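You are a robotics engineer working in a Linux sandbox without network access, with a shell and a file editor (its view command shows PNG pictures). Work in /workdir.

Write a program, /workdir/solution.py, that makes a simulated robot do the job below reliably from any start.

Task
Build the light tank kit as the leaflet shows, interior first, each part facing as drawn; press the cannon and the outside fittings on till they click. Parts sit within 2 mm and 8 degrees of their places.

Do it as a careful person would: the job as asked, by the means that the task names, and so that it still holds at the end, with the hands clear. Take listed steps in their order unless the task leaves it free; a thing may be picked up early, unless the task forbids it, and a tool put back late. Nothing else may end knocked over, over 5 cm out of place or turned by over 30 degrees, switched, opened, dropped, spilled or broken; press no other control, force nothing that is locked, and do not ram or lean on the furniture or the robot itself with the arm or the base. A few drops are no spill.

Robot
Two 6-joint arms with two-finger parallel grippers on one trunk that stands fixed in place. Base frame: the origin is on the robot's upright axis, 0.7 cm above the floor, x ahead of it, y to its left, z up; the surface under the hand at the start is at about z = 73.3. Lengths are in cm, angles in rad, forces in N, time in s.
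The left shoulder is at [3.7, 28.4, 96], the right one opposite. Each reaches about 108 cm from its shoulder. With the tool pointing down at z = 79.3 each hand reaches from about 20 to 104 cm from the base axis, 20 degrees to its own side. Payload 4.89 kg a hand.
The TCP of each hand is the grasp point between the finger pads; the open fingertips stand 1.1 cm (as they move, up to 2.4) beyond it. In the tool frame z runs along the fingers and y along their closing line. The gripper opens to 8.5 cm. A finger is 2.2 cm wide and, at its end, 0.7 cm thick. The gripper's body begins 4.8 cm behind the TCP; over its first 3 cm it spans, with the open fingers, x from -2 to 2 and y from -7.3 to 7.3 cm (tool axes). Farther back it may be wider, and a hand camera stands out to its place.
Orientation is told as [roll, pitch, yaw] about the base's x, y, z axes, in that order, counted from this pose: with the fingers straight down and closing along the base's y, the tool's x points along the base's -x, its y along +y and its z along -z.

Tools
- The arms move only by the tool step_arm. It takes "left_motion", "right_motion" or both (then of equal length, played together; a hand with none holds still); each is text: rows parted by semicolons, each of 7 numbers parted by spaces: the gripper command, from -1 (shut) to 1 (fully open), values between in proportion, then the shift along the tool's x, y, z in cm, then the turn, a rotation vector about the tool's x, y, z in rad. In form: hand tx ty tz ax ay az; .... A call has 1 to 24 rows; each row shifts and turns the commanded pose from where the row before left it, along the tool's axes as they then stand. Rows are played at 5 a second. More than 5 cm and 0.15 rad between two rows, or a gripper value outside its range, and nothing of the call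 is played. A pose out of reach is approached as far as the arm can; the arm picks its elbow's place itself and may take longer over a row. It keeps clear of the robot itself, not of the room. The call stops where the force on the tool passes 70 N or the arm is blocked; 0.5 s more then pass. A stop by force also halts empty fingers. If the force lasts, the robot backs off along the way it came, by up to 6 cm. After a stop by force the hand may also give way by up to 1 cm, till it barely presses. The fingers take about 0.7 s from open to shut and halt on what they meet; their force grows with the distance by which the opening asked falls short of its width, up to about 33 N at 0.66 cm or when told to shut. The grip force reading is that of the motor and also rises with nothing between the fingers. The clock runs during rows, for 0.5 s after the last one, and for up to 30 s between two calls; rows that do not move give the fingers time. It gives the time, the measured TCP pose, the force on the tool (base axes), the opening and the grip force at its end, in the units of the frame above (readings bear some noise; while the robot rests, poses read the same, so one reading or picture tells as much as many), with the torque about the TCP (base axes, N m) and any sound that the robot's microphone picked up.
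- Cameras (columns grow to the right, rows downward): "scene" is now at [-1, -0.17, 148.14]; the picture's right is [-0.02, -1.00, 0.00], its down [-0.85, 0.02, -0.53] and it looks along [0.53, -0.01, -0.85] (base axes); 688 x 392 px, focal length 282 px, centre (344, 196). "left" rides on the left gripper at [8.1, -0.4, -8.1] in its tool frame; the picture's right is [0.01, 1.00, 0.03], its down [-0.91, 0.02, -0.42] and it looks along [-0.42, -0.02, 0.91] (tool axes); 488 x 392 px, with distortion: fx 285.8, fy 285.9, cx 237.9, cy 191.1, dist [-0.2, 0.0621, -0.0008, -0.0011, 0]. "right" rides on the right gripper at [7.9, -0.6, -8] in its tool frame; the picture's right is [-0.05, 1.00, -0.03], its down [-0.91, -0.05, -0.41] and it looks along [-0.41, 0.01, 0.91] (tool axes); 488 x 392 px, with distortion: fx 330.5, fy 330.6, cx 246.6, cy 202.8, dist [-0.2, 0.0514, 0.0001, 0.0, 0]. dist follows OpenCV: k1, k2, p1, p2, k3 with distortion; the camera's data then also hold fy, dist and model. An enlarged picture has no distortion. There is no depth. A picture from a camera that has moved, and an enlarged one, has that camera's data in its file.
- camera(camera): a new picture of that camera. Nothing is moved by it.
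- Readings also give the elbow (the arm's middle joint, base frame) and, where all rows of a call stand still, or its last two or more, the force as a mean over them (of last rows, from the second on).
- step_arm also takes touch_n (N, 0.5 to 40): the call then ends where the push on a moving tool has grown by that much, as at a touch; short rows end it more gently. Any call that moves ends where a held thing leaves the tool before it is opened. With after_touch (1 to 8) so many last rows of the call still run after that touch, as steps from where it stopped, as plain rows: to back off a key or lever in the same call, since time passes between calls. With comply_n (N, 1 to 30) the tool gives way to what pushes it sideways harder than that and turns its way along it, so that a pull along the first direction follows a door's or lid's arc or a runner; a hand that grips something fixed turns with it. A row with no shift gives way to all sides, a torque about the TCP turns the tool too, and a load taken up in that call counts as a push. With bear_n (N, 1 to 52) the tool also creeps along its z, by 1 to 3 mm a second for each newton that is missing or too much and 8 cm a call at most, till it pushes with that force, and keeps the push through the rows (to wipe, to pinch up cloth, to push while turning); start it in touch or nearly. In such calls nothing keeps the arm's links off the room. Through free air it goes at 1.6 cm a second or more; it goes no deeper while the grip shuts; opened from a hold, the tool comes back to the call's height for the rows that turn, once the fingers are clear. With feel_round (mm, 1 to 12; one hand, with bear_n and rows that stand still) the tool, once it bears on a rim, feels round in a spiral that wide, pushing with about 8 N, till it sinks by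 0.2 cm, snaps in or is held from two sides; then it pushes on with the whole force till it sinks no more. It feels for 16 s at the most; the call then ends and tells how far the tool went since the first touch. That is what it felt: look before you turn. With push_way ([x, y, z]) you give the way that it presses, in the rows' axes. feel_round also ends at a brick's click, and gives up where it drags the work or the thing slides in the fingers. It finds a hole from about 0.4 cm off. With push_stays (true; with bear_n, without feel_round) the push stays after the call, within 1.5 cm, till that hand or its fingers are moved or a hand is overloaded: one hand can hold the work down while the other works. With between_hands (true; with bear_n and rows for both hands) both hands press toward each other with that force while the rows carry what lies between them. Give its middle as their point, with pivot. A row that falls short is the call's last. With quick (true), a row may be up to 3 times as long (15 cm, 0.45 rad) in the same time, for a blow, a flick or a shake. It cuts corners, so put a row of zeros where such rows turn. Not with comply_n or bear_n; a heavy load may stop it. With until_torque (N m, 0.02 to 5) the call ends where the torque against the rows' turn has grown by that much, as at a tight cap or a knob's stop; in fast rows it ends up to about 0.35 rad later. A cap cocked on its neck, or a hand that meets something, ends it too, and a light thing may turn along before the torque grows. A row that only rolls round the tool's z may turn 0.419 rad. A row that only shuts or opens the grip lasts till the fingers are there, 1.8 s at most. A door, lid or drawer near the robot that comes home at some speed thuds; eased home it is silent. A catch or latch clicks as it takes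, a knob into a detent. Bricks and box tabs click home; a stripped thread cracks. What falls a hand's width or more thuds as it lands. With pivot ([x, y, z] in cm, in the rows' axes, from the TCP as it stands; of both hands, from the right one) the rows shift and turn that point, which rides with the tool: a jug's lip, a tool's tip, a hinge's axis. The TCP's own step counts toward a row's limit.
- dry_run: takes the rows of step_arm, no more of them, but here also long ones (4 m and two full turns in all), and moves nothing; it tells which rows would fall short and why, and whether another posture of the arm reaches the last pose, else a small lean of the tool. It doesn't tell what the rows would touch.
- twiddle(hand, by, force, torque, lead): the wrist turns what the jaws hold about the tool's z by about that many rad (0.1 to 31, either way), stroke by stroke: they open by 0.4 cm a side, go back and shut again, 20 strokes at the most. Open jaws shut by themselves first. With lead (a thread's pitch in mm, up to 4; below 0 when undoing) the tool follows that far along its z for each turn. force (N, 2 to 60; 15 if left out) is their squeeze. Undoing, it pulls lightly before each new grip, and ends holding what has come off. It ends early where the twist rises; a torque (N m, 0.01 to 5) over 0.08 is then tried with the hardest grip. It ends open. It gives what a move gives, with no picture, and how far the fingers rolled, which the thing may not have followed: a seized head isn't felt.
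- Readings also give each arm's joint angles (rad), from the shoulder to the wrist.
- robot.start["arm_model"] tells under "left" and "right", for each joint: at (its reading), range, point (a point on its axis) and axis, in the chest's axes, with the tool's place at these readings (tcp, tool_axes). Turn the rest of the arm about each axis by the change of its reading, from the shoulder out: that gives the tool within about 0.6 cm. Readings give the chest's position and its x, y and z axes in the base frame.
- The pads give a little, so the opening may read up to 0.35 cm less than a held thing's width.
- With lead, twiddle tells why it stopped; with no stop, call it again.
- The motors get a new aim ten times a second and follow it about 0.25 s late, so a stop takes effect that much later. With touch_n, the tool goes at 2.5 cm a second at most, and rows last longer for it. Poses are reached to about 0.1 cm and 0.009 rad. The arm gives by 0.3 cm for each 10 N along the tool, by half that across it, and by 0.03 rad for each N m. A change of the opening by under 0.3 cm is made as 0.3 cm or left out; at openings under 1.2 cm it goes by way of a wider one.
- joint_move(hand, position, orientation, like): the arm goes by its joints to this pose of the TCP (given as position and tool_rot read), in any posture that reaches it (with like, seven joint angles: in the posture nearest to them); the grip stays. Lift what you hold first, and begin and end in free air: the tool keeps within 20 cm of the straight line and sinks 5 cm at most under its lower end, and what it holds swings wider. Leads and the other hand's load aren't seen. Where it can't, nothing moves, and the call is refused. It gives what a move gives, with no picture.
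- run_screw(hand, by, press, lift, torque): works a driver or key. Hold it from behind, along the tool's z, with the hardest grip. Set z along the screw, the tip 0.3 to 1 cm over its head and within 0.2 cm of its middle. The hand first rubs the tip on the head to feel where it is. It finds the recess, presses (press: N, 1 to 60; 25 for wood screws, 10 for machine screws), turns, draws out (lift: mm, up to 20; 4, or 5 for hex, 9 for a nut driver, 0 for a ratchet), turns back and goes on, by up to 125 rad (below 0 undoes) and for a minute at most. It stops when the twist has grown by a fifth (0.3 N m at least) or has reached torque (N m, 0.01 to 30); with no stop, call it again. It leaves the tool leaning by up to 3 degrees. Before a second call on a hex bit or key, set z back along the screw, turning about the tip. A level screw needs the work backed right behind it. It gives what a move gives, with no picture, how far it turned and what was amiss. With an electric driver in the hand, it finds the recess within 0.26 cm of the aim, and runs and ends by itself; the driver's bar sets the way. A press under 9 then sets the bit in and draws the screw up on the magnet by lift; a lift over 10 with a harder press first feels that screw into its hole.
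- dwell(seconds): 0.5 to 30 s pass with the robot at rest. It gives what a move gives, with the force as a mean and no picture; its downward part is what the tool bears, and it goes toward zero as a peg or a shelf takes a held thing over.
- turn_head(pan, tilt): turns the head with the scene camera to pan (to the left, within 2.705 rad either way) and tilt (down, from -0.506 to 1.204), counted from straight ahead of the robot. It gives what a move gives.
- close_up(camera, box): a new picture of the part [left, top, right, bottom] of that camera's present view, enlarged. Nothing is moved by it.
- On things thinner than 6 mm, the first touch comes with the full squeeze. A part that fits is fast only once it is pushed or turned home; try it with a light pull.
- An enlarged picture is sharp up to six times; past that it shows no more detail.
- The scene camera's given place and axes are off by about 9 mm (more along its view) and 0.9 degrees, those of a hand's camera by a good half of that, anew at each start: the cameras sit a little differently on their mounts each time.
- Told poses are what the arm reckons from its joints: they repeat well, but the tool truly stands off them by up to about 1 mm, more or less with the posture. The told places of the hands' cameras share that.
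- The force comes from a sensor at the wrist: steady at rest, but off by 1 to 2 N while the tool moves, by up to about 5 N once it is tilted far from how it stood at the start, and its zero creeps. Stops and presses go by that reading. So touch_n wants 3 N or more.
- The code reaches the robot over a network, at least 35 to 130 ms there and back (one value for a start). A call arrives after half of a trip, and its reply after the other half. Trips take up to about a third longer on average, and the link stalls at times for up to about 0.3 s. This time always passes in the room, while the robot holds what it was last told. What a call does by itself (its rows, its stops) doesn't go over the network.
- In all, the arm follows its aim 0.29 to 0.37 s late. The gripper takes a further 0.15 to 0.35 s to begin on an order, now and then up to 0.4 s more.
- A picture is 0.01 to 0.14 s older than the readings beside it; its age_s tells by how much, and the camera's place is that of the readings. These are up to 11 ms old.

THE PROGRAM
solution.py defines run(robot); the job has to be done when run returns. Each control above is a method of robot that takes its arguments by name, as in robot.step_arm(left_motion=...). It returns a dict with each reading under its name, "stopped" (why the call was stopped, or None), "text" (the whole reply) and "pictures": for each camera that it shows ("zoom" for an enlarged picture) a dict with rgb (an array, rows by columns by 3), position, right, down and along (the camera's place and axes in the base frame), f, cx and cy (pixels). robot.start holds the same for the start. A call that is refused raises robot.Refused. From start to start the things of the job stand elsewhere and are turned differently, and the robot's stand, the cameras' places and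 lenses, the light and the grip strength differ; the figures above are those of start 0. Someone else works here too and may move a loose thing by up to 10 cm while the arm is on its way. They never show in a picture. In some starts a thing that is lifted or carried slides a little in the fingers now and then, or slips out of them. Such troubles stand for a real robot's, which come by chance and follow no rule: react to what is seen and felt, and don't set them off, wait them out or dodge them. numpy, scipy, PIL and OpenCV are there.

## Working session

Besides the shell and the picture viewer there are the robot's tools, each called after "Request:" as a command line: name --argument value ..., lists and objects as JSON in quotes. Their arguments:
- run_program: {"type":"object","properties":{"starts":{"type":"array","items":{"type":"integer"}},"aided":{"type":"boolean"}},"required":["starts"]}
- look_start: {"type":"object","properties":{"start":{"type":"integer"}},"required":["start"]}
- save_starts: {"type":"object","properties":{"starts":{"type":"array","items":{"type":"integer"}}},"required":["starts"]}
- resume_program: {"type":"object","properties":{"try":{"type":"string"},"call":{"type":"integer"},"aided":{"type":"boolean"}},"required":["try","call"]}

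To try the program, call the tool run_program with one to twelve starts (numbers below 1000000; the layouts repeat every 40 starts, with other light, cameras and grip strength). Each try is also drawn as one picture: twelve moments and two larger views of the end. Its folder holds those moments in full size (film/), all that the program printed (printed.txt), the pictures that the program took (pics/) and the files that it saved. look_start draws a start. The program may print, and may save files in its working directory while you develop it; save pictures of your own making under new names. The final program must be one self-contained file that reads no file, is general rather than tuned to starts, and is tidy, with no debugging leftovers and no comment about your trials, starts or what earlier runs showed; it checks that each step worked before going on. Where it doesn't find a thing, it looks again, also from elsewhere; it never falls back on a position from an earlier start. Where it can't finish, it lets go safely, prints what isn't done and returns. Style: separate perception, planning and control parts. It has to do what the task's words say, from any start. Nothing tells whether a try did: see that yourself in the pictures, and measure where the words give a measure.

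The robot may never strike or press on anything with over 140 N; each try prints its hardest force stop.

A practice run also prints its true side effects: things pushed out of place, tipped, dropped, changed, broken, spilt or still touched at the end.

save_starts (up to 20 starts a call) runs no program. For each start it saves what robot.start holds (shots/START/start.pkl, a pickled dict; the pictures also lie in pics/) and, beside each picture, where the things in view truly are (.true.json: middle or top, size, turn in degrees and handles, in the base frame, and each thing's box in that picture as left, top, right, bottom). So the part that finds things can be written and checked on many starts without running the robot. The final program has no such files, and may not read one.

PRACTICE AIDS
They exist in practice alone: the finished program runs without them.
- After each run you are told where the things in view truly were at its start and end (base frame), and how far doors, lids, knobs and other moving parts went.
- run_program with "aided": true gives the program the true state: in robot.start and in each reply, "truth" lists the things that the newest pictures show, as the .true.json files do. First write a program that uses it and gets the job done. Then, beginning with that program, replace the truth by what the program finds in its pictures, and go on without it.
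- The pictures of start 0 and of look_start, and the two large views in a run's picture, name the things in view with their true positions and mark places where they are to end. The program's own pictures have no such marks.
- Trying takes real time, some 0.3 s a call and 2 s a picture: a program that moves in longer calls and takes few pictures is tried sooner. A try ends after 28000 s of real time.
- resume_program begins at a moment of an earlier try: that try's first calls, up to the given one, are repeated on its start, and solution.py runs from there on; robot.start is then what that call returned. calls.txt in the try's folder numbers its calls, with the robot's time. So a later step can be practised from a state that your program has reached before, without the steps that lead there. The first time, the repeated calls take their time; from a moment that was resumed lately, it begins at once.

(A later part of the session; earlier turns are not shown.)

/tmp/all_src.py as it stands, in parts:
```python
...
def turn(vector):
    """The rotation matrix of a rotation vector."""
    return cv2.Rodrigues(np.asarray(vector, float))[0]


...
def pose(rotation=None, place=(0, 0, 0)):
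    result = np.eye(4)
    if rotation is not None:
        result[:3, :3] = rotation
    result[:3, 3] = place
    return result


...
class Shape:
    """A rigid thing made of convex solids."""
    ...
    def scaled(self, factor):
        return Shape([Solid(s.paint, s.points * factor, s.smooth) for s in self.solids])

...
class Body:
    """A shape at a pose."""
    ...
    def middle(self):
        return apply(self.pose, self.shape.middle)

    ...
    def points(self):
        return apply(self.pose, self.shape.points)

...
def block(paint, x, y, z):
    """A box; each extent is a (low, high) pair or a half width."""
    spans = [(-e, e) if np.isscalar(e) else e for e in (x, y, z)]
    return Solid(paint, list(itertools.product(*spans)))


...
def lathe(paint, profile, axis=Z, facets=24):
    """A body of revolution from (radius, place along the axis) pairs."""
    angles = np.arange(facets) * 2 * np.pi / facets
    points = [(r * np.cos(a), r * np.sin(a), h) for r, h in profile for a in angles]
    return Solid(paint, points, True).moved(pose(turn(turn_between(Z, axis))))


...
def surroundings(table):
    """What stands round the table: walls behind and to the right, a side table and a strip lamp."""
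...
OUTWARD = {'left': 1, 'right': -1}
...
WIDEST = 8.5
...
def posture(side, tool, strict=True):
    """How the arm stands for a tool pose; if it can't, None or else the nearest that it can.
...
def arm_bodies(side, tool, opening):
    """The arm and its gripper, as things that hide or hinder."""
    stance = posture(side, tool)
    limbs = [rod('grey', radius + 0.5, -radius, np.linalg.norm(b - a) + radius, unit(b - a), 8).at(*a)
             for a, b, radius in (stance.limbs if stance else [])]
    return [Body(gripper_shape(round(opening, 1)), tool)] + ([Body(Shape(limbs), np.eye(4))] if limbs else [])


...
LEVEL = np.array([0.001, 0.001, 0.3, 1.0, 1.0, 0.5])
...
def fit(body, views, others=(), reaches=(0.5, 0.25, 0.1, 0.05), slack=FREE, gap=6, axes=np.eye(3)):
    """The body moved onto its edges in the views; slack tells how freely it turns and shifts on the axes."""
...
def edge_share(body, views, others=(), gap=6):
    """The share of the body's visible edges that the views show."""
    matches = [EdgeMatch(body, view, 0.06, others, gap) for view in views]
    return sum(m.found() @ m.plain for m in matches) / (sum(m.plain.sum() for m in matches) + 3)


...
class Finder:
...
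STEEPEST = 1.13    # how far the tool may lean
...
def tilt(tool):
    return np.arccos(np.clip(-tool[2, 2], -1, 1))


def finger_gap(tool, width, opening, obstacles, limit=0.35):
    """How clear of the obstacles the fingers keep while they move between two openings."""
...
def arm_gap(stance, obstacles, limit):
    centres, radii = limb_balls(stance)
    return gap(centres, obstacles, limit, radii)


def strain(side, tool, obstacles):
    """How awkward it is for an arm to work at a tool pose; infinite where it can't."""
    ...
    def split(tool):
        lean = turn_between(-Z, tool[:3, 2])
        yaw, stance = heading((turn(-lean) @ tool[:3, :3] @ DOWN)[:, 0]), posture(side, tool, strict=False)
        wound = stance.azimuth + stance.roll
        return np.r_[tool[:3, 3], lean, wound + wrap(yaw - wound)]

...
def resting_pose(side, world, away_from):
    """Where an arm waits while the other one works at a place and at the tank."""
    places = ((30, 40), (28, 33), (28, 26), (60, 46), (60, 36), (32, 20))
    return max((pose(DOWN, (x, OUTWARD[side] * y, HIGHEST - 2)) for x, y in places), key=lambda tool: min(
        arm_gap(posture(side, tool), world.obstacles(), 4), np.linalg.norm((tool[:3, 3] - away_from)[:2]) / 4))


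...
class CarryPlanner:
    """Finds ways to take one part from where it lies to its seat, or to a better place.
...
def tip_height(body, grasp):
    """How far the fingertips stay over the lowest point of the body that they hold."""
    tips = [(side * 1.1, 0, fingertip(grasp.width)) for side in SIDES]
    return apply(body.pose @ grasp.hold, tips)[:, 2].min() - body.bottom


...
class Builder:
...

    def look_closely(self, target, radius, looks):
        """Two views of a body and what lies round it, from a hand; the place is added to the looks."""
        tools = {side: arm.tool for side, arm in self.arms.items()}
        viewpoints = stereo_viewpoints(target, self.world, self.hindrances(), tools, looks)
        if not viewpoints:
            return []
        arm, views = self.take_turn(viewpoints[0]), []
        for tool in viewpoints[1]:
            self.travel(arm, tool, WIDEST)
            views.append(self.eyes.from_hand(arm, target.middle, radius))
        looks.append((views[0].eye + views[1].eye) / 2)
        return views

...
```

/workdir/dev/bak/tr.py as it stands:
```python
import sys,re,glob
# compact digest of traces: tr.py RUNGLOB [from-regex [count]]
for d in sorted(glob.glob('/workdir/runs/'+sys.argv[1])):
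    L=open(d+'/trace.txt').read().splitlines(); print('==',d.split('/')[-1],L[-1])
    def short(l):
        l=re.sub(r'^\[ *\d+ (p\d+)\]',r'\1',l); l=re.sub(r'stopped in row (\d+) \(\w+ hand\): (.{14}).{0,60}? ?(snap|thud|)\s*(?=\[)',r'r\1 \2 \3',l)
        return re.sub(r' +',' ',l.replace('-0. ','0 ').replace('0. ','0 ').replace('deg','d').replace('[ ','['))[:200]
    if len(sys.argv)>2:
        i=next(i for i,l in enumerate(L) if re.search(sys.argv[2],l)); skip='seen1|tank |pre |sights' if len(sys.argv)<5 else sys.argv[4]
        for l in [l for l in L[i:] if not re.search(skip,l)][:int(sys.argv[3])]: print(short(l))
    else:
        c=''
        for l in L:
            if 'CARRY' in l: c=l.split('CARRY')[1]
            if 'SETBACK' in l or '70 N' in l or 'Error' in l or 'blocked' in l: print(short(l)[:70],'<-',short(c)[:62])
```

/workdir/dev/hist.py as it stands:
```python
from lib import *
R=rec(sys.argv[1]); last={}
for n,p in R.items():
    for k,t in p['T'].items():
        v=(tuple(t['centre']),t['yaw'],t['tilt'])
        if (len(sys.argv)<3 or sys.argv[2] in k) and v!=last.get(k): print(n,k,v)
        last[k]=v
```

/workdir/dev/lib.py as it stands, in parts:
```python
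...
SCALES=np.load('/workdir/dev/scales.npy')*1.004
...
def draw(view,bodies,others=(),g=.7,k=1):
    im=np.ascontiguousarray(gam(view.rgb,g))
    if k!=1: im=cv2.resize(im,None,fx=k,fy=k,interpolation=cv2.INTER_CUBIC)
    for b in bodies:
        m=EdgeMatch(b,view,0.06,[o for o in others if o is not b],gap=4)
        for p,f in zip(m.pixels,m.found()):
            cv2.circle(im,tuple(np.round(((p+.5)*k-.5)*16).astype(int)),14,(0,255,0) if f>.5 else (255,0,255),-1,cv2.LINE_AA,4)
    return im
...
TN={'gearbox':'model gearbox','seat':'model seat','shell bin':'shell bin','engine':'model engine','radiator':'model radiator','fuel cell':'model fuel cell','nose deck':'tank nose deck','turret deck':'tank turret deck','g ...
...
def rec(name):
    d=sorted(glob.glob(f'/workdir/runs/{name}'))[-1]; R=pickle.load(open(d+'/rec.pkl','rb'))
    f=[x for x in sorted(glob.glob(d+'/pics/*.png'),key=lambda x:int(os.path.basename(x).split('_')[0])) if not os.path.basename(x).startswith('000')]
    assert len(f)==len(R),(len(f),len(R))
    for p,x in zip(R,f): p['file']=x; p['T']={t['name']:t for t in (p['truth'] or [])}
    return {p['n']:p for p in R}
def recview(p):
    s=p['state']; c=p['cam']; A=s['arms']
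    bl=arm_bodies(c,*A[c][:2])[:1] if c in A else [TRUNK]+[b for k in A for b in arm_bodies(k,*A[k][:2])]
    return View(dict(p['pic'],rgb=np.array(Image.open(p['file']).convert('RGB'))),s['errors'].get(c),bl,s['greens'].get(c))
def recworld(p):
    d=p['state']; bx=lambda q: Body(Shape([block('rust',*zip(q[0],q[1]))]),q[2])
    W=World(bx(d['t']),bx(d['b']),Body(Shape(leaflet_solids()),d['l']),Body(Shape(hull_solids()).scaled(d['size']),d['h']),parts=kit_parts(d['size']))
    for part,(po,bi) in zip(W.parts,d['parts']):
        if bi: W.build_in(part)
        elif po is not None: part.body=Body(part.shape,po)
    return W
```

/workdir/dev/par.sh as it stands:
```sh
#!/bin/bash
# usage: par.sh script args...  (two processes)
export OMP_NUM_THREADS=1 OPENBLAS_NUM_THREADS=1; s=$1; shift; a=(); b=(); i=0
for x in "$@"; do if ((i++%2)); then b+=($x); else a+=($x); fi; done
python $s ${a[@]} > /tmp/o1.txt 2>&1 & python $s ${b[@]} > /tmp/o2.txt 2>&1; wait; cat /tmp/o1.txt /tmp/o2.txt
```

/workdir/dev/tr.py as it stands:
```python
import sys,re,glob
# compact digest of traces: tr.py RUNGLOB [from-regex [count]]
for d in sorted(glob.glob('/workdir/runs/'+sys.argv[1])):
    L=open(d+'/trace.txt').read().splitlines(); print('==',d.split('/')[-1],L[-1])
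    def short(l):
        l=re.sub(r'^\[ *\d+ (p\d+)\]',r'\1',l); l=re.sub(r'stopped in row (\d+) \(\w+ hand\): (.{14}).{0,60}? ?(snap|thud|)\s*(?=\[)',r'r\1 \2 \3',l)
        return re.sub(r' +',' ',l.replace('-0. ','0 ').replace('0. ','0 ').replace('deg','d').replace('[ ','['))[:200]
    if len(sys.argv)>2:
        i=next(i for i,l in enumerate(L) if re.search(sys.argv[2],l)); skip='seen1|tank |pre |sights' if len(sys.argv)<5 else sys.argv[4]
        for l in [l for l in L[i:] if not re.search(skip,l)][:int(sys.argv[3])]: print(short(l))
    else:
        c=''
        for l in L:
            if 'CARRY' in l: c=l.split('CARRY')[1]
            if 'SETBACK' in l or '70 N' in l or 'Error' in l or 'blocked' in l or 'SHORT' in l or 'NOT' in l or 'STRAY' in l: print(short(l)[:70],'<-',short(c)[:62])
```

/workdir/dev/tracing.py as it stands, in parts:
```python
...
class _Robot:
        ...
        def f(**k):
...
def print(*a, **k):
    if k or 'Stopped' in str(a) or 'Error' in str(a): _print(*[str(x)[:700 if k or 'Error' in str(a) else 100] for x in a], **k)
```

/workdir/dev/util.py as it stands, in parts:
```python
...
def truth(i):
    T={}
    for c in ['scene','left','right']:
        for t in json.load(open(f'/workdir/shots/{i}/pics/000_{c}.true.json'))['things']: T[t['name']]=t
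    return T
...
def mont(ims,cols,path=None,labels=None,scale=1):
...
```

View /workdir/dev/v/a.png

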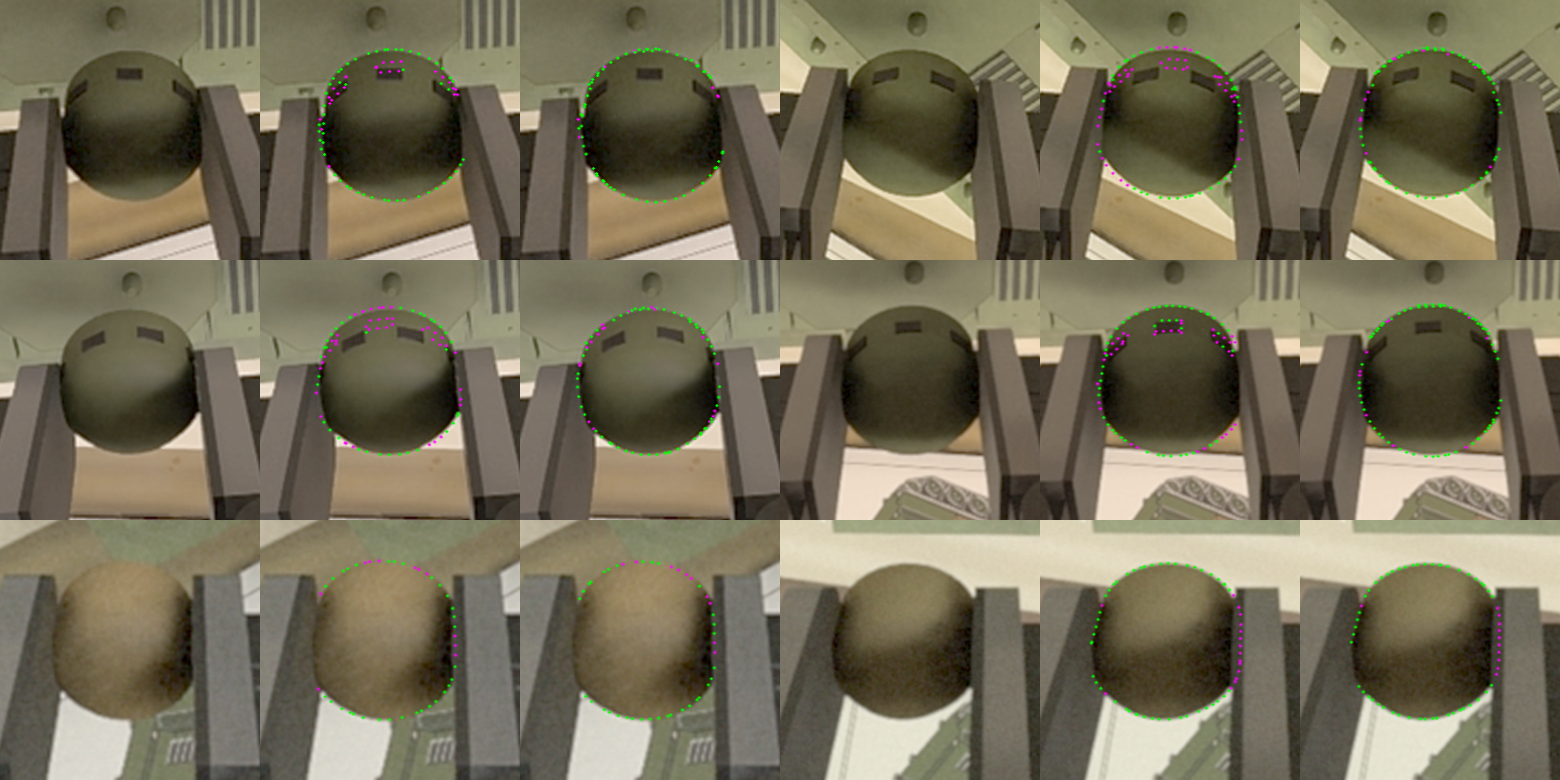

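```bash
cd /workdir/dev && cat > t26.py <<'E'
# optimise model parameters on recorded pre-grasp + stereo views of level parts
from lib import *
name=sys.argv[1]; D=[]
for d in sorted(glob.glob('/workdir/runs/01[234]_*')):
    R=rec(d.split('/')[-1])
    for n,p in R.items():
        if 'pick_up' not in p['where'] or n>260: continue
        W=recworld(p); part=next(q for q in W.parts if not q.built_in)
        if part.kind.name!=name or not part.body: continue
        t=[R[k]['T'].get(TN[name]) for k in (n,n-1,n-2)]; t=next((x for x in t if x),None)
        if not t or t['tilt']>0 or 'look_closely' not in R[n-2]['where']: continue
        V=[recview(R[k]) for k in (n,n-1,n-2)]
        D.append((V,pose(turn(Z*np.radians(t['yaw'])),part.body.middle-Z*part.shape.middle[2]),part.size)); break
def model(q):
    if name=='cupola':
        w=block('black',(1.3,q[6]),q[7],(q[8],q[9]))
        return [lathe('green',[(q[0],0),(q[0],q[1]),(q[2],q[3]),(q[4],q[5])],facets=32),*(w.moved(pose(turn(Z*k*np.pi/4))) for k in range(8))]
    return [lathe('tan',[(q[0],0),(q[0],q[1]),(q[2],q[3]),(q[4],q[5])],facets=36)]
q=np.array([1.35,1.11,1.05,1.45,.5,1.6,1.38,.24,.55,.86] if name=='cupola' else [1.05,.91,.8,1.2,.4,1.3])
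def score(q,show=False):
    S=Shape(model(q)); out=[]; T=[]
    for V,P,s in D:
        b=fit(Body(S.scaled(s),P),V,(),(.15,.06),LEVEL,4); out.append(edge_share(b,V,(),3))
        if show: T.append(np.degrees(np.arccos(fit(b,V[1:],(),(.25,.1,.05)).pose[2,2])))
    if show: print(np.round(out,2),np.round(T,1))
    return np.mean(out)
s=score(q,True); print(len(D),s)
for step in (.06,.03,.015):
    for i in range(len(q)):
        for sg in (1,-1):
            moved=False
            while True:
                c=q.copy(); c[i]+=sg*step*(.4 if i in(0,6) else 1); t=score(c)
                if t<=s+.002: break
                q,s,moved=c,t,True
            if moved: break
    print(q,s)
score(q,True)
E
time ./par.sh t26.py cupola hatch
```

```text
[0.76 0.79 0.69 0.8  0.75 0.83 0.83 0.73 0.65 0.68 0.68 0.79 0.81 0.79 0.78] [2.5 2.2 2.1 0.1 2.3 2.6 1.8 5.2 3.  5.3 1.8 1.7 1.7 1.8 2. ]
15 0.7576857481449518
[1.35 1.11 1.05 1.45 0.5  1.6  1.38 0.24 0.55 0.92] 0.7657383895467132
[1.35 1.11 1.05 1.45 0.5  1.6  1.38 0.24 0.58 0.92] 0.7679334550754136
[1.35 1.11 1.05 1.45 0.5  1.6  1.38 0.24 0.58 0.92] 0.7679334550754136
[0.75 0.79 0.69 0.82 0.76 0.83 0.83 0.75 0.68 0.69 0.69 0.8  0.82 0.81 0.8 ] [1.4 1.7 1.5 0.8 1.1 1.2 0.7 1.4 2.  2.  1.2 0.4 0.5 0.6 1.7]
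[0.94 0.74 0.81 0.88 0.89 0.88 0.92 0.8  0.54 0.84 0.79 0.33 0.82 0.79] [0.9 1.4 0.3 4.1 1.4 0.4 0.9 4.7 3.5 0.2 0.4 4.1 1.2 3.6]
14 0.784475183938177
[1.05 0.91 0.8  1.2  0.4  1.3 ] 0.784475183938177
[1.05 0.91 0.8  1.23 0.4  1.3 ] 0.7871574124617798
[1.056 0.895 0.8   1.23  0.4   1.3  ] 0.7922960978360992
[0.96 0.75 0.82 0.88 0.89 0.87 0.93 0.8  0.57 0.86 0.82 0.33 0.83 0.78] [0.8 3.4 0.6 3.7 2.4 0.7 0.5 3.  9.3 0.9 0.7 1.1 0.9 8.9]
real	2m43.674s
user	5m17.204s
sys	0m2.477s
```

```bash
cd /workdir/dev && python tr.py 014_start2 'CARRY turret deck' 34 'seen1|tank |SHORT'; python hist.py 014_start2 deck | awk '$1>=80 && $1<135' | grep -E 'turret|grille'
```

```text
== 014_start2 [1888 p272] END
p79 CARRY turret deck right c2.2 t30/30 X z0.91 w5.79 f0.00 o1.1 MOVE [59.35 7.07 76.95]
p80 pre 0.68 [-0.11 0.1 0 ] [0 0.1 0.1]d
p80 held 5.76 [-0.01 0 0.03] [0 0 0.]d
p80 right r17 changed by as [59.06 6.77 78.44] [0.3, 1.2, 0.5] 5.76
p80 let go at [-6.64 -15.28 -4.42] [ 0.3 0.1 -117.6]d 5.76
p82 seen2 turret deck 0.67 [59.3 7.2 77. ] t1 | unseen []
p82 CARRY turret deck left c4.2 t1/0 X z1.40 w5.79 f0.45 o1.1 SEAT
p83 pre 0.81 [0.01 0.14 0 ] [-0.3 0.1 -0.2]d
p83 SETBACK the fingers did not get hold of it
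p92 seen2 turret deck 0.83 [59.9 7.1 77. ] t0 | unseen []
p92 CARRY turret deck left c5.2 t0/0 X z1.40 w5.79 f0.45 o1.1 SEAT
p93 pre 0.70 [0.18 0.33 0 ] [0.1 0 0.1]d
p93 held 5.76 [-0.04 0 0.02] [0 0 0.]d
p94 load 0.68 [-0.04 0.02 0 ] [0 0 -0.3]d* | 0.85 [0.02 0.02 -0.14] [0 0.8 -0.2]d
p95 load 0.74 [-0.02 0 0 ] [0 0.1 0 ]d* | 0.86 [0.03 0 -0.12] [0 0.8 0 ]d
p95 left r12 changed by as [71.26 -3.81 83.82] [1.9, 0.5, 1.4] 5.76
p95 let go at [0.01 0.1 0.23] [0.2 -0.1 -0.1]d 5.76
p96 seated 0.85 [-0.02 0 0 ] [0.1 0 -0.1]d* | 0.63 [0.04 0.2 0.15] [5.8 -1.4 -0.8]d
p98 seen2 exhaust deck 0.72 [69.6 22.5 77.1] t1; grille deck 0.67 [68.3 31.3 76.8] t0; crate 0.65 [78.6 21.6 76.6] t0 | unseen []
p98 CARRY exhaust deck left c2.4 t1/0 X z0.84 w5.29 f0.00 o1.1 SEAT
p99 pre 0.73 [-0.03 0.15 0 ] [0.3 0 0.2]d
p99 held 5.24 [0 0 -0.02] [0 0 0.]d
p100 load 0.74 [-0.03 0.06 0 ] [0.1 -0.3 -0.3]d* | 0.80 [0.01 0.06 -0.07] [0.2 0 -0.3]d
p101 load 0.75 [0.04 -0.03 0 ] [0 -0.2 0 ]d* | 0.79 [0.08 -0.04 -0.07] [0.1 0 0 ]d
p101 left r13 changed by as [74.95 6.44 83.21] [0.4, -0.2, 1.1] 5.24
p101 let go at [-0.01 -0.03 -0.01] [0.3 0.2 -0.2]d 5.24
p102 seated 0.77 [-0.03 0.03 0 ] [0.1 0 0.1]d* | 0.76 [-0.02 0.03 0.01] [0.2 -0.3 0 ]d
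p104 seen2 grille deck 0.66 [68.3 31.3 76.8] t1 | unseen []
p104 CARRY grille deck left c4.4 t1/1 X z1.40 w5.19 f0.45 o1.1 SEAT
p105 pre 0.72 [0.01 0.03 0 ] [-0.6 0.1 0.1]d
p105 left r1 the held thing [68.48 31.18 79.87] [0.2, 0.4, 1.5] 0.0
p105 SETBACK the fingers did not get hold of it
p114 seen2 grille deck 0.72 [67. 34.3 76.8] t1; cupola 0.65 [58. 36.1 76.6] t3 | unseen []
p114 CARRY grille deck left c4.3 t1/1 X z1.40 w5.19 f0.45 o1.1 SEAT
81 tank turret deck ((59.4, 7.3, 76.9), 135.0, 0)
84 tank turret deck ((59.7, 7.2, 76.9), 137.0, 0)
94 tank turret deck ((71.9, -3.8, 85.3), -107.0, 1)
95 tank turret deck ((71.7, -3.6, 82.5), -107.0, 1)
96 tank turret deck ((71.7, -3.8, 81.3), -107.0, 0)
102 tank turret deck ((71.6, -3.8, 81.3), -107.0, 0)
106 tank grille deck ((67.1, 34.3, 76.7), 117.0, 0)
116 tank grille deck ((65.2, 37.9, 76.7), 119.0, 0)
126 tank grille deck ((73.3, 1.6, 85.1), -107.0, 1)
127 tank grille deck ((73.3, 1.5, 83.3), -108.0, 1)
128 tank grille deck ((73.2, 1.5, 81.0), -107.0, 0)
134 tank turret deck ((71.7, -3.8, 81.3), -107.0, 0)
```

```bash
cd /workdir/dev && python tr.py 014_start17 'CARRY seat' 24 'seen1|SHORT'; python hist.py 014_start17 seat | head -12
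```

```text
== 014_start17 [1482 p207] END
p38 CARRY seat left c1.3 t0/0 Y z0.64 w2.53 f0.00 o1.1 SEAT
p39 pre 0.60 [-0.02 -0.04 0 ] [0 -0.1 0.2]d
p39 held 2.52 [0 0 -0.13] [0 0 0.]d
p40 load 0.65 [-0.09 -0.03 0 ] [0 0.1 -0.1]d* | 0.74 [0.02 -0.04 -0.16] [0 1.2 0.2]d
p40 tank 0.71 [0.04 0.06 -0.07] [0 0 -0.1]d
p41 load 0.51 [0 0.01 0 ] [0 0 0.1]d* | 0.54 [0.18 0 -0.26] [0 0.7 0 ]d
p41 tank 0.69 [-0.02 -0.01 0 ] [0 0 0.]d
p41 left r9 changed by as [48.29 -15.15 80.86] [0.0, 0.6, 0.4] 2.52
p41 let go at [-0.09 0.03 0.47] [0.1 0.4 0.1]d 2.52
p42 seated NOT 0.09 [0.04 0.07 0 ] [0 0 -0.5]d | 0.13 [-0.3 -0.22 0.06] [-2.8 -7.9 -1.8]d
p44 seen2 | unseen ['seat']
p46 seen4 | unseen ['seat']
p46 STRAY seat 0.45 (array([49.2, -12.6, 78.8]), array([0.37, 0.9 , 0.23]))
p46 CARRY seat right c5.2 t16/59 Y z1.24 w2.53 f0.00 o1.1 MOVE [59.55 -22.28 77.46]
p47 pre 0.60 [0.01 -0.04 -0.05] [0.3 0 0.1]d
p47 held 2.52 [0.05 0 0.02] [0 0 0.]d
p47 right r17 changed by as [61.26 -24.01 78.21] [1.1, 3.6, -0.2] 2.52
p47 let go at [2.23 13.19 -1.49] [0.1 0.1 66.8]d 2.52
p49 seen2 seat 0.70 [59.5 -22.3 77.5] t0 | unseen []
p49 CARRY seat right c1.3 t0/0 Y z0.64 w2.53 f0.00 o1.1 SEAT
p50 pre 0.65 [-0.02 0.01 0 ] [0 -0.2 -0.1]d
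p50 held 2.52 [0.05 0 0.02] [0 0 0.]d
p51 load 0.75 [0.01 0 0 ] [0 0 0.4]d* | 0.79 [0.08 -0.01 -0.06] [-0.1 -1.1 0.3]d
p51 tank 0.74 [-0.04 -0.05 0 ] [0 -0.2 0.1]d
1 model seat ((37.6, 23.3, 77.5), -29.0, 0)
40 model seat ((48.1, -15.3, 84.2), -112.0, 0)
41 model seat ((48.1, -15.3, 80.3), -112.0, 0)
42 model seat ((49.2, -12.7, 78.8), -112.0, 77)
48 model seat ((59.6, -22.4, 77.5), -45.0, 0)
51 model seat ((48.1, -15.5, 84.0), -112.0, 1)
52 model seat ((48.1, -15.4, 80.2), -112.0, 0)
53 model seat ((48.2, -15.4, 79.1), -112.0, 0)
82 model seat ((48.2, -15.3, 79.1), -112.0, 0)
```

```bash
cd /workdir/dev && cat > st.py <<'E'
import re,glob,sys,collections
H=collections.defaultdict(list)
for d in sorted(glob.glob('/workdir/runs/'+sys.argv[1])):
    c=None
    for l in open(d+'/trace.txt'):
        m=re.search(r'CARRY (.*) (left|right) c.* f([\d.]+) .*(SEAT|MOVE)',l)
        if m: c=m.group(1)+('' if m.group(3)=='0.00' else ' f'+m.group(3)) if m.group(4)=='SEAT' else None; n=-1; f=''
        if '  load' in l: n+=1
        m=re.search(r'bear(\d+).*snap',l)
        if m: f='@'+m.group(1)[0]
        m=re.search(r'let go at \[(.*?)\]',l)
        if m and c: H[c].append('%d'%(100*float(m.group(1).split()[2]))+f+('x%d'%n if n>1 else ''))
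        if 'seated NOT' in l and c: H[c][-1]+='!'
for k in sorted(H): print(k,' '.join(H[k]))
E
python st.py '01[234]_*'; grep -h 'held ' ../runs/014_*/trace.txt | grep -v thing | sed 's/.*held [0-9.]* \[//; s/\].*//' | awk '{printf "%d ", $3*100}'
```

```text
cannon 3@2 -10@2 -699 -5@2 6@1 5@2 13 1@2 -2@2 -11@2 9 11 13@2 3@2 -3@2 0@3
crate -3@1 -5 -10@1 6@2 -9@1 3@2 2@2 -4@2 3@3 -11@5 -3@2 -7 18@1 -2@2 6@1 -8@2 8 -3 4@4 -3@3 5@1 776 1@2 -10@2 -10@5 -6@5!
cupola 1@3 3@2 -17@5 6@1 -9@1 6 -3@1 -816 -818 7@2 -14@5! 14@1 -842x3 2@3 5@2 -792 4 2@2 -1@4
drum -1@2 -12@3 -10@4 -520x6 -521x6 -509x6 -13@5 16@2 -14@2 -7@5 -7@5 0 -3@1 798 -417 3@5! -413x6 -5@4 -7@4 1@2 -10@2 -3@2 -7@3 3@2 -4@1 -9@2 -17@2 3@1 -17@2 -12@1 -1
engine -3 -7 0 3 -1 -5 2 -4 0 11 -5 5 -11 -7 -6 -17
exhaust deck 1 -1 10 0 44 -5 11 -1 7 2 2 2823 3 3
exhaust deck f0.22 6 2
fuel cell -4 -5 -8 -139x6 -134x6 -129x6 -136x6 -103x6 545 -138x6 -110x6 -146x6 -142x6 -138x6 -7 0 -4 -7 -2 -13 7 0 -9 1 -3 -3
gearbox -7 -1 -11 -16 -34 243 -5 3 -7 0 -6 4 2 -2 10 1 -5 -3
grille deck f0.45 41 48 32 42 43 39 41 21 34 45 39 40 48
grille deck f0.56 48 46
hatch 5 -13@1 -14@4 6@1 10 -4 -5@2 16 4@4 -4@1! -2 14 -3@1 0
nose deck 10 2 -9
nose deck f0.22 -1 11 6 42 10 12 19 9 8 11 7 8
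radiator -2 -16 -11 -17 0 0 3 38 1! -2 -4 1! 6 -5 -8 -10!
searchlight 1@2 -13@2 -13@2 5 -2 1 -1 -4@2 5 -12@3 0 21 -8@2 -3@3 3@1
seat -6 23x4 -7x6 6 -5 1 -3 -6 47! -5 -2 -11 0 -2 -5 -12 -10
shell bin 19 -9 0 2 1 0 4 4 -3 19 0 -4 -5 -11 -6 -14
turret 1 -5 -7 -5 8 0 3 -3 2 18 4 0 5 -1 6
turret deck f0.45 39 28 37 45 39 44 382 42 52 23 45 49 46 37 48 47
-4 -4 2 2 5 0 -6 -2 1 1 0 -4 -3 -10 2 7 6 5 2 -1 -5 -6 1 -6 -4 -4 -5 -2 -3 2 -13 2 2 6 3 -4 -1 3 -5 0 4 1 -2 3 -6 -4 3 -7 0 -3 -2 -3 0 3 -6 2 4 10 2 -5 -1 -2 -4 3 7 3 2 -2 6 4 -4 4 2 -4 -3 6 -8 6 8 1 6 8 5 3 -6 3 3 -3 -4 -3 2 -7 5 0 4 1 3 -3 1 2 -1 0 -3 -7 -2 4 3 1 0 -3 -3 -1 -4 3 -6 -1 6 -3 1 2 4 1 4 5 -5 -2 -2 3 -3 4 2 4 -5 1 4 -1 0 -2 0 0 0 5 -3 -3 3 1 1 3 -3 2 1 -3 -4 -9 -7 5 -5 -1 -2 -3 6 1 -1 -1 -5 -3 1 -1 5 0 -1 -6 -3 0 -4 1 4 4 2 -1 -2 1 -1 7 1 -3 1 3 -4 -1 1 7 -5 -2 -5 6 -5 5 8 2 2 -3 -1 2 4 -4 3 0 3 4 2 -2 7 5 1 3 -2 1 -4 
```

```bash
cd /workdir/dev; python -c "
from lib import *
print(SCALES[0], truth(0)['tank lower hull'])"; grep -h CAL ../runs/014_*/trace.txt | cut -c1-330
```

```text
1.0509566513167385 {'name': 'tank lower hull', 'centre': [49.2, -0.6, 76.8], 'size': [25.4, 14.3, 5.2], 'yaw': -86.0, 'tilt': 0, 'foot_top_z': [74.2, 79.4], 'box': [362, -15, 511, 148]}
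[ 103 p17] CAL [79.92 -2.79 75.45] -88.90 size 0.9707 l0.81 l0.81 l0.80 l0.83 l0.80 l0.76 l0.74 r0.77 r0.79 r0.75 r0.78 r0.63 r0.69 r0.79 s0.76 15 {'left': '[ 0.09 -0.04 -0.1 ] [0.2 0.4 0.1]deg', 'right': '[0.47 0.38 0.07] [ 0.4  0.1 -0.1]deg', 'scene': '[-0.54 -0.1  -0.95] [ 0.   0.1 -0.1]deg'}
[ 129 p17] CAL [ 50.14 -10.3   75.66] -111.97 size 0.9736 l0.72 l0.61 l0.62 l0.70 l0.64 l0.67 l0.53 r0.73 r0.73 r0.70 r0.76 r0.69 r0.72 r0.82 s0.82 15 {'left': '[-0.02 -0.25 -0.48] [ 0.1 -0.4  0.5]deg', 'right': '[0.3  0.72 0.88] [ 0.3 -0.3  0.2]deg', 'scene': '[-0.06  0.78  0.43] [0.2 0.1 0.1]deg'}
[  89 p17] CAL [72.47 -1.75 75.75] -107.25 size 0.9975 l0.74 l0.69 l0.55 l0.74 l0.68 l0.62 l0.47 r0.56 r0.62 r0.75 r0.64 r0.39 r0.59 r0.73 s0.83 15 {'left': '[-0.7   0.25 -0.71] [ 0.6  0.  -0.1]deg', 'right': '[-0.35  0.44 -0.94] [-0.3  0.3 -0.2]deg', 'scene': '[-0.12 -0.82  0.57] [ 0.8 -0.5 -0.2]deg'}
[ 100 p18] CAL [46.14 -8.3  74.33] -83.27 size 0.9221 l0.85 l0.64 l0.80 l0.73 l0.76 l0.78 l0.70 r0.67 r0.81 r0.74 r0.77 r0.70 r0.72 r0.84 s0.85 15 {'left': '[-0.6  -0.64  0.25] [-0.2  0.1  0. ]deg', 'right': '[ 0.02  0.03 -0.81] [ 0.6  0.3 -0. ]deg', 'scene': '[-0.4  -0.38 -0.27] [ 0.5 -0.5 -0.2]deg'}
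[ 111 p17] CAL [75.94 19.35 75.15] -48.66 size 0.9717 l0.83 l0.76 l0.78 l0.74 l0.69 l0.74 l0.67 r0.76 r0.77 r0.80 r0.72 r0.76 r0.76 r0.81 s0.77 15 {'left': '[ 0.29 -0.09 -0.66] [-0.   0.2  0.1]deg', 'right': '[-0.43 -0.39  0.05] [0.1 0.4 0.7]deg', 'scene': '[-0.47  0.71  0.36] [-0.1 -0.2  0.2]deg'}
[  91 p17] CAL [69.91 -3.38 74.77] -83.70 size 1.0487 l0.84 l0.75 l0.78 l0.81 l0.75 l0.76 l0.67 r0.78 r0.83 r0.76 r0.86 r0.74 r0.71 r0.86 s0.79 15 {'left': '[ 0.   -0.8  -0.01] [-0.   0.7  0.2]deg', 'right': '[-0.12 -0.12 -0.27] [0.3 0.3 0.5]deg', 'scene': '[ 0.37 -0.03  1.58] [ 0.5  0.3 -0.1]deg'}
[ 121 p17] CAL [70.94  1.57 74.36] -43.92 size 0.9322 l0.73 l0.69 l0.80 l0.74 l0.70 l0.70 l0.75 r0.75 r0.88 r0.78 r0.82 r0.77 r0.77 r0.71 s0.81 15 {'left': '[-0.26 -0.57 -0.7 ] [-0.3 -0.2  0.1]deg', 'right': '[ 0.53 -0.05  0.02] [-0.  -0.8  0.5]deg', 'scene': '[ 0.65 -0.5   0.83] [ 0.1 -0.3  0.3]deg'}
[  79 p17] CAL [ 67.31 -24.22  74.28] -86.46 size 1.0527 l0.82 l0.82 l0.80 l0.87 l0.81 l0.84 l0.78 r0.80 r0.68 r0.75 r0.83 r0.78 r0.67 r0.74 s0.82 15 {'left': '[ 0.21 -0.5   0.48] [-0.2  0.1  0. ]deg', 'right': '[ 0.51 -0.03  1.41] [-0.5  0.4  0.9]deg', 'scene': '[ 0.37  0.9  -1.02] [ 0.7 -0.1 -1. ]deg'}
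[  90 p17] CAL [80.66  7.77 74.94] 100.47 size 1.0664 l0.82 l0.75 l0.72 l0.83 l0.75 l0.85 l0.80 r0.84 r0.75 r0.79 r0.78 r0.78 r0.84 r0.75 s0.74 15 {'left': '[ 0.44 -0.03 -0.63] [-0.1  0.5  0.3]deg', 'right': '[-0.01 -0.31 -0.93] [-0.2 -0.   0. ]deg', 'scene': '[-0.08 -0.43 -0.68] [ 0.3  0.3 -0.2]deg'}
```

```bash
cd /workdir/dev && cat > st2.py <<'E'
import re,glob,sys,collections
H=collections.defaultdict(list)
for d in sorted(glob.glob('/workdir/runs/'+sys.argv[1])):
    c=None
    for l in open(d+'/trace.txt'):
        m=re.search(r'CARRY (.*) (left|right) c.* f([\d.]+) .*(SEAT|MOVE)',l)
        if m: c=m.group(1) if m.group(4)=='SEAT' else None; snap=0
        m=re.search(r'^\[.*?\] +(left|right) (.*?)\[(.*?)\]',l)
        if m:
            z=float(m.group(3).split()[2])
            if 'bear' not in l: zt=z
            if 'snap' in l and 'bear' in l: snap=1
        m=re.search(r'let go at \[(.*?)\]',l)
        if m and c and snap: H[c].append('%d/%d'%(100*(zt-z),100*(zt-z+float(m.group(1).split()[2]))))
for k in sorted(H): print(k,' '.join(H[k]))
E
python st2.py '01[234]_*'; python tr.py 014_start1 'p17[78].*CARRY drum' 36 'seen1|tank |SHORT|pre '
```

```text
cannon 11/14 12/2 12/7 12/18 15/20 15/16 15/13 43/32 16/29 17/20 17/14 18/18
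crate 40/37 43/33 15/21 46/37 12/15 12/14 17/13 11/14 14/3 11/8 12/30 37/35 17/23 12/4 10/14 23/20 10/15 14/15 46/36 14/4 20/14
cupola 14/15 16/19 64/47 9/15 12/3 15/12 15/22 34/20 6/20 20/22 15/20 17/19 28/27
drum 12/11 11/0 15/5 14/1 42/58 40/26 12/5 12/5 10/7 40/43 15/10 15/8 12/13 14/4 11/8 12/5 9/12 10/6 12/3 39/22 11/14 15/-1 40/28
hatch 14/1 15/1 9/15 14/9 15/19 14/10 13/10
searchlight 51/52 12/0 14/1 15/11 15/3 12/4 67/64 42/45
== 014_start1 [1886 p247] ENDTraceback (most recent call last):
  File "/workdir/dev/tr.py", line 9, in <module>
    i=next(i for i,l in enumerate(L) if re.search(sys.argv[2],l)); skip='seen1|tank |pre |sights' if len(sys.argv)<5 else sys.argv[4]
StopIteration
```

```bash
cd /workdir/dev && python tr.py 014_start1 'CARRY drum' 44 'seen1|tank |SHORT|pre '; python hist.py 014_start1 drum | awk '$1>=158 && $1<203'
```

```text
== 014_start1 [1886 p247] END
p159 CARRY drum left c1.4 t0/0 X z0.37 w3.49 f0.00 o1.1 SEAT
p160 held 3.48 [0.03 0 -0.05] [0 0 0.]d
p160 left r13 the held thing thud[85.73 14.62 90.44] [-0.3, 0.8, -0.4] 0.0
p160 let go at [-9.38 0.26 7.98] [ -0.1 0.4 -150.7]d 0.0
p160 SETBACK it has slipped from the fingers
p171 seen2 drum 0.78 [79.5 13. 76.3] t86 | unseen []
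p173 seen4 drum 0.76 [79.5 13. 76.3] t86 | unseen []
p173 CARRY drum left c4.0 t41/45 X z1.32 w3.49 f0.00 o1.1 MOVE [65.23 -1.9 76.64]
p174 held 3.48 [0 0 -0.06] [0 0 0.]d
p174 left r18 changed by as [63.4 -1.84 78.49] [-0.3, 0.0, 0.1] 3.48
p174 let go at [ 6.52 -20.15 -4.4 ] [ 0.4 -1.3 179. ]d 3.48
p176 seen2 drum 0.74 [65.2 -1.8 76.6] t0 | unseen []
p176 CARRY drum left c1.3 t0/0 X z0.37 w3.49 f0.00 o1.1 SEAT
p177 held 3.48 [0.04 0 0.01] [0 0 0.]d
p178 load 0.75 [0 0.07 0 ] [0 0 -0.2]d* | 0.77 [0.01 0.07 0 ] [0 -0.4 -0.2]d
p179 load 0.65 [0.01 -0.01 0 ] [0 0 -0.]d | 0.87 [0.68 -0.01 0.05] [0 -34. -0.1]d*
p179 SETBACK it has turned in the fingers
p188 left r16 changed by as [67.95 15.89 78.02] [-0.8, -0.4, 0.6] 3.48
p188 let go at [-10.33 -17.29 -4.17] [ 0.4 0.3 -91. ]d 3.48
p190 seen2 drum 0.76 [68. 15.8 76.3] t86 | unseen []
p192 seen4 drum 0.75 [67.9 15.8 76.3] t85 | unseen []
p192 CARRY drum left c3.7 t40/45 X z1.32 w3.49 f0.00 o1.1 MOVE [65.23 -1.9 76.64]
p193 held 3.48 [-0.02 0 -0.06] [0 0 0.]d
p193 left r18 changed by as [63.34 -1.95 78.55] [-0.4, 0.2, 0.2] 3.48
p193 let go at [ 6.6 -20.31 -4.36] [ 0 -1.3 178.9]d 3.48
p195 seen2 drum 0.70 [65.1 -1.9 76.6] t0 | unseen []
p195 CARRY drum left c1.3 t0/0 X z0.37 w3.49 f0.00 o1.1 SEAT
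p196 held 3.48 [-0.01 0 -0.04] [0 0 0.]d
p197 load 0.74 [0.01 0.04 0 ] [0.1 0 0.1]d* | 0.76 [0.06 0.02 -0.05] [0 -0.7 0.1]d
p198 load 0.61 [0.05 0.02 0 ] [0 0 -0.]d* | 0.67 [-1.21 0.07 1.24] [-0.1 57.9 0.4]d
p198 left r8 changed by as [85.78 5.04 82.87] [-0.5, 0.4, -0.1] 3.48
p198 left bear10 [85.76 5.02 82.6 ] [-2.7, 1.8, 10.5] 3.48
p198 left bear20 [85.77 5.02 82.59] [-5.0, 2.9, 20.6] 3.48
p198 left bear30 [85.79 5.02 82.58] [-8.2, 3.9, 31.1] 3.48
p198 left bear40 [85.8 5.02 82.57] [-7.0, 4.1, 40.7] 3.48
p198 left bear50 snap [85.82 5.06 82.47] [-11.8, 5.3, 50.2] 3.48
p198 let go at [-0.04 0.02 0.03] [ -0.1 0.7 -180 ]d 3.48
p198 left pop [85.79 5.03 85.58] [-0.1, -0.1, -0.9] 3.89
p199 seated NOT 0.40 [0 0.04 0 ] [0 0 0.1]d | 0.57 [-0.26 0.71 0.62] [34.3 7. 1.5]d*
p201 seen2 drum 0.59 [85.5 5.1 81.2] t11 | unseen []
p201 CARRY drum left c1.5 t11/0 X z0.37 w3.49 f0.00 o1.1 SEAT
p202 held 3.48 [-0.07 0 -0.04] [0 0 0.]d
p203 load 0.56 [0.02 0 0 ] [0 0 0.]d* | 0.64 [-0.28 0 0.26] [0 11.9 0 ]d
p204 load 0.64 [0 0.04 0 ] [0 0 0.]d* | 0.76 [0.03 0.03 0.04] [0 -5.2 0.1]d
```

```bash
cd /workdir/dev && python tr.py 014_start39 'p266.*CARRY crate' 5 'seen1|tank |SHORT|pre '; python - <<'E'
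from lib import *
R=rec('014_start39'); W=recworld(R[267])
print([ (p.kind.name,p.body.middle) for p in W.parts if p.body]); print(W.table.points[1::2]); print(W.board.points[1::2])
E
python tr.py 014_start39 'NO CARRY' 40 'seen1|tank |SHORT|pre |SETB|load' | head -32
```

```text
== 014_start39 [2200 p421] END
p266 CARRY crate right c1.4 t0/0 X z0.37 w4.16 f0.00 o1.1 SEAT
p267 held 4.15 [0 0 0.05] [0 0 0.]d
p267 right stopped in row 7 (right hand): the held thing left the tool; the commanded pose is now the meas thud, thud, thud [75.8 -22.81 88.79] [0.8, 0.2, 0.6] 0.0
p267 let go at [18.2 -8.32 7.76] [ 0.5 -0.5 -19.5]d 0.0
p267 SETBACK it has slipped from the fingers
[('crate', array([ 81.621, -36.256,  75.103])), ('drum', array([ 61.595, -17.267,  74.624])), ('drum', array([ 69.027, -20.242,  75.145]))]
[[ 92.248 -60.494  73.514]
 [ 18.549  33.573  73.514]
 [154.829 -11.464  73.514]
 [ 81.129  82.603  73.514]]
[[ 82.646 -40.029  74.364]
 [ 36.198  19.449  74.364]
 [106.078 -21.731  74.364]
 [ 59.631  37.748  74.364]]
== 014_start39 [2200 p421] END
p102 NO CARRY
p114 seen2 searchlight 0.69 [105.7 -23.3 74.5] t1 | unseen []
p114 NO CARRY
p126 seen2 searchlight 0.69 [105.7 -23.3 74.5] t0 | unseen []
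p126 NO CARRY
p138 seen2 searchlight 0.75 [105.7 -23.4 74.5] t0 | unseen []
p138 NO CARRY
p150 seen2 searchlight 0.73 [105.7 -23.4 74.5] t1 | unseen []
p150 NO CARRY
p162 seen2 searchlight 0.71 [105.7 -23.3 74.5] t0 | unseen []
p162 NO CARRY
p174 seen2 searchlight 0.73 [105.7 -23.4 74.5] t0 | unseen []
p174 NO CARRY
p186 seen2 searchlight 0.70 [105.7 -23.3 74.5] t0 | unseen []
p186 NO CARRY
p198 seen2 searchlight 0.71 [105.7 -23.4 74.5] t1 | unseen []
p198 NO CARRY
p210 seen2 searchlight 0.67 [105.7 -23.3 74.5] t2 | unseen []
p210 CARRY searchlight right c6.7 t31/29 X z0.76 w2.05 f0.00 o1.1 MOVE [52.82 1.99 75.35]
p211 held 2.05 [-0.03 0 -0.01] [0 0 0.]d
p211 right r18 changed by as [52.76 2.04 77.29] [-0.4, 0.8, 2.8] 2.05
p211 let go at [-16.82 -10.69 -8.09] [ -0.4 0.4 -135.9]d 2.05
p213 seen2 searchlight 0.68 [52.8 2. 75.3] t0 | unseen []
p213 CARRY searchlight right c1.6 t0/0 Y z0.50 w1.31 f0.00 o1.1 SEAT
p214 held 1.27 [0.02 0 -0.01] [0 0 0.]d
p216 right r12 changed by as [72.46 -2.07 85.75] [0.6, 0.1, 1.6] 1.27
p216 right bear10 [72.5 -2.04 85.72] [-0.3, -0.2, 10.1] 1.27
p216 right bear20 snap [72.49 -2.03 85.62] [-3.9, -1.7, 20.2] 1.27
p216 let go at [-0.01 0.04 -0.08] [0.1 -0.2 0 ]d 1.27
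p217 seated 0.71 [0.03 0.02 0 ] [0 0 -0.1]d* | 0.67 [-0.01 0.02 -0.06] [0.1 0.3 -0.1]d
p219 seen2 cupola 0.67 [59.9 -2.4 75.3] t6 | unseen []
```

```bash
cd /workdir/dev && cat > t27.py <<'E'
from lib import *
import collections,time
R=rec(sys.argv[1]); n=int(sys.argv[2]); W=recworld(R[n+1]); part=next(p for p in W.parts if not p.built_in); b=part.body
print(part.kind.name,b.middle,b.pose[:3,:3])
rests={s:resting_pose(s,W,b.middle) for s in OUTWARD}; H={'left':arm_bodies('right',rests['right'],WIDEST),'right':arm_bodies('left',rests['left'],WIDEST)}
P=CarryPlanner(part,W,H)
for f in P.families:
    tool=b.pose@f[0].hold
    if tilt(tool)>STEEPEST: continue
    for s in OUTWARD:
        st=posture(s,tool,False)
        if st.stretch>=1: continue
        print(s,'XYZ'[np.abs(f[0].hold[:3,1]).argmax()],'t%d'%np.degrees(tilt(tool)),'str %.2f roll %.2f'%(st.stretch,st.roll),'strain %.1f'%P.strain(s,b,f[0]),'armgap',[round(float(arm_gap(st,[o],3)),1) for o in (W.table,surroundings(W.table),W.leaflet,W.tank)],'room %.2f'%max(finger_gap(b.pose@g.hold,g.width,g.width+.6,P.things) for g in f if tip_height(b,g)>.1))
mont([draw(recview(R[k]),[b,W.board],[W.board]) for k in (n-1,n)],2,'v/a.png')
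E
python t27.py 014_start39 114
```

```text
searchlight [105.748 -23.331  74.511] [[ 0.382 -0.924 -0.014]
 [ 0.924  0.382 -0.012]
 [ 0.016 -0.008  1.   ]]
right X t30 str 0.95 roll 2.69 strain inf armgap [3.0, 3.0, 3.0, 3.0] room 0.25
right X t45 str 0.85 roll 2.74 strain 1.8 armgap [3.0, 3.0, 3.0, 3.0] room 0.12
right X t60 str 0.86 roll 2.83 strain inf armgap [0.0, 3.0, 3.0, 2.8] room -0.02
right X t60 str 0.86 roll -0.31 strain inf armgap [-3.9, 3.0, 3.0, 2.8] room -0.02
right X t45 str 0.84 roll -0.40 strain inf armgap [-0.2, 3.0, 3.0, 3.0] room 0.10
right X t30 str 0.95 roll -0.45 strain inf armgap [3.0, 3.0, 3.0, 3.0] room 0.24
```

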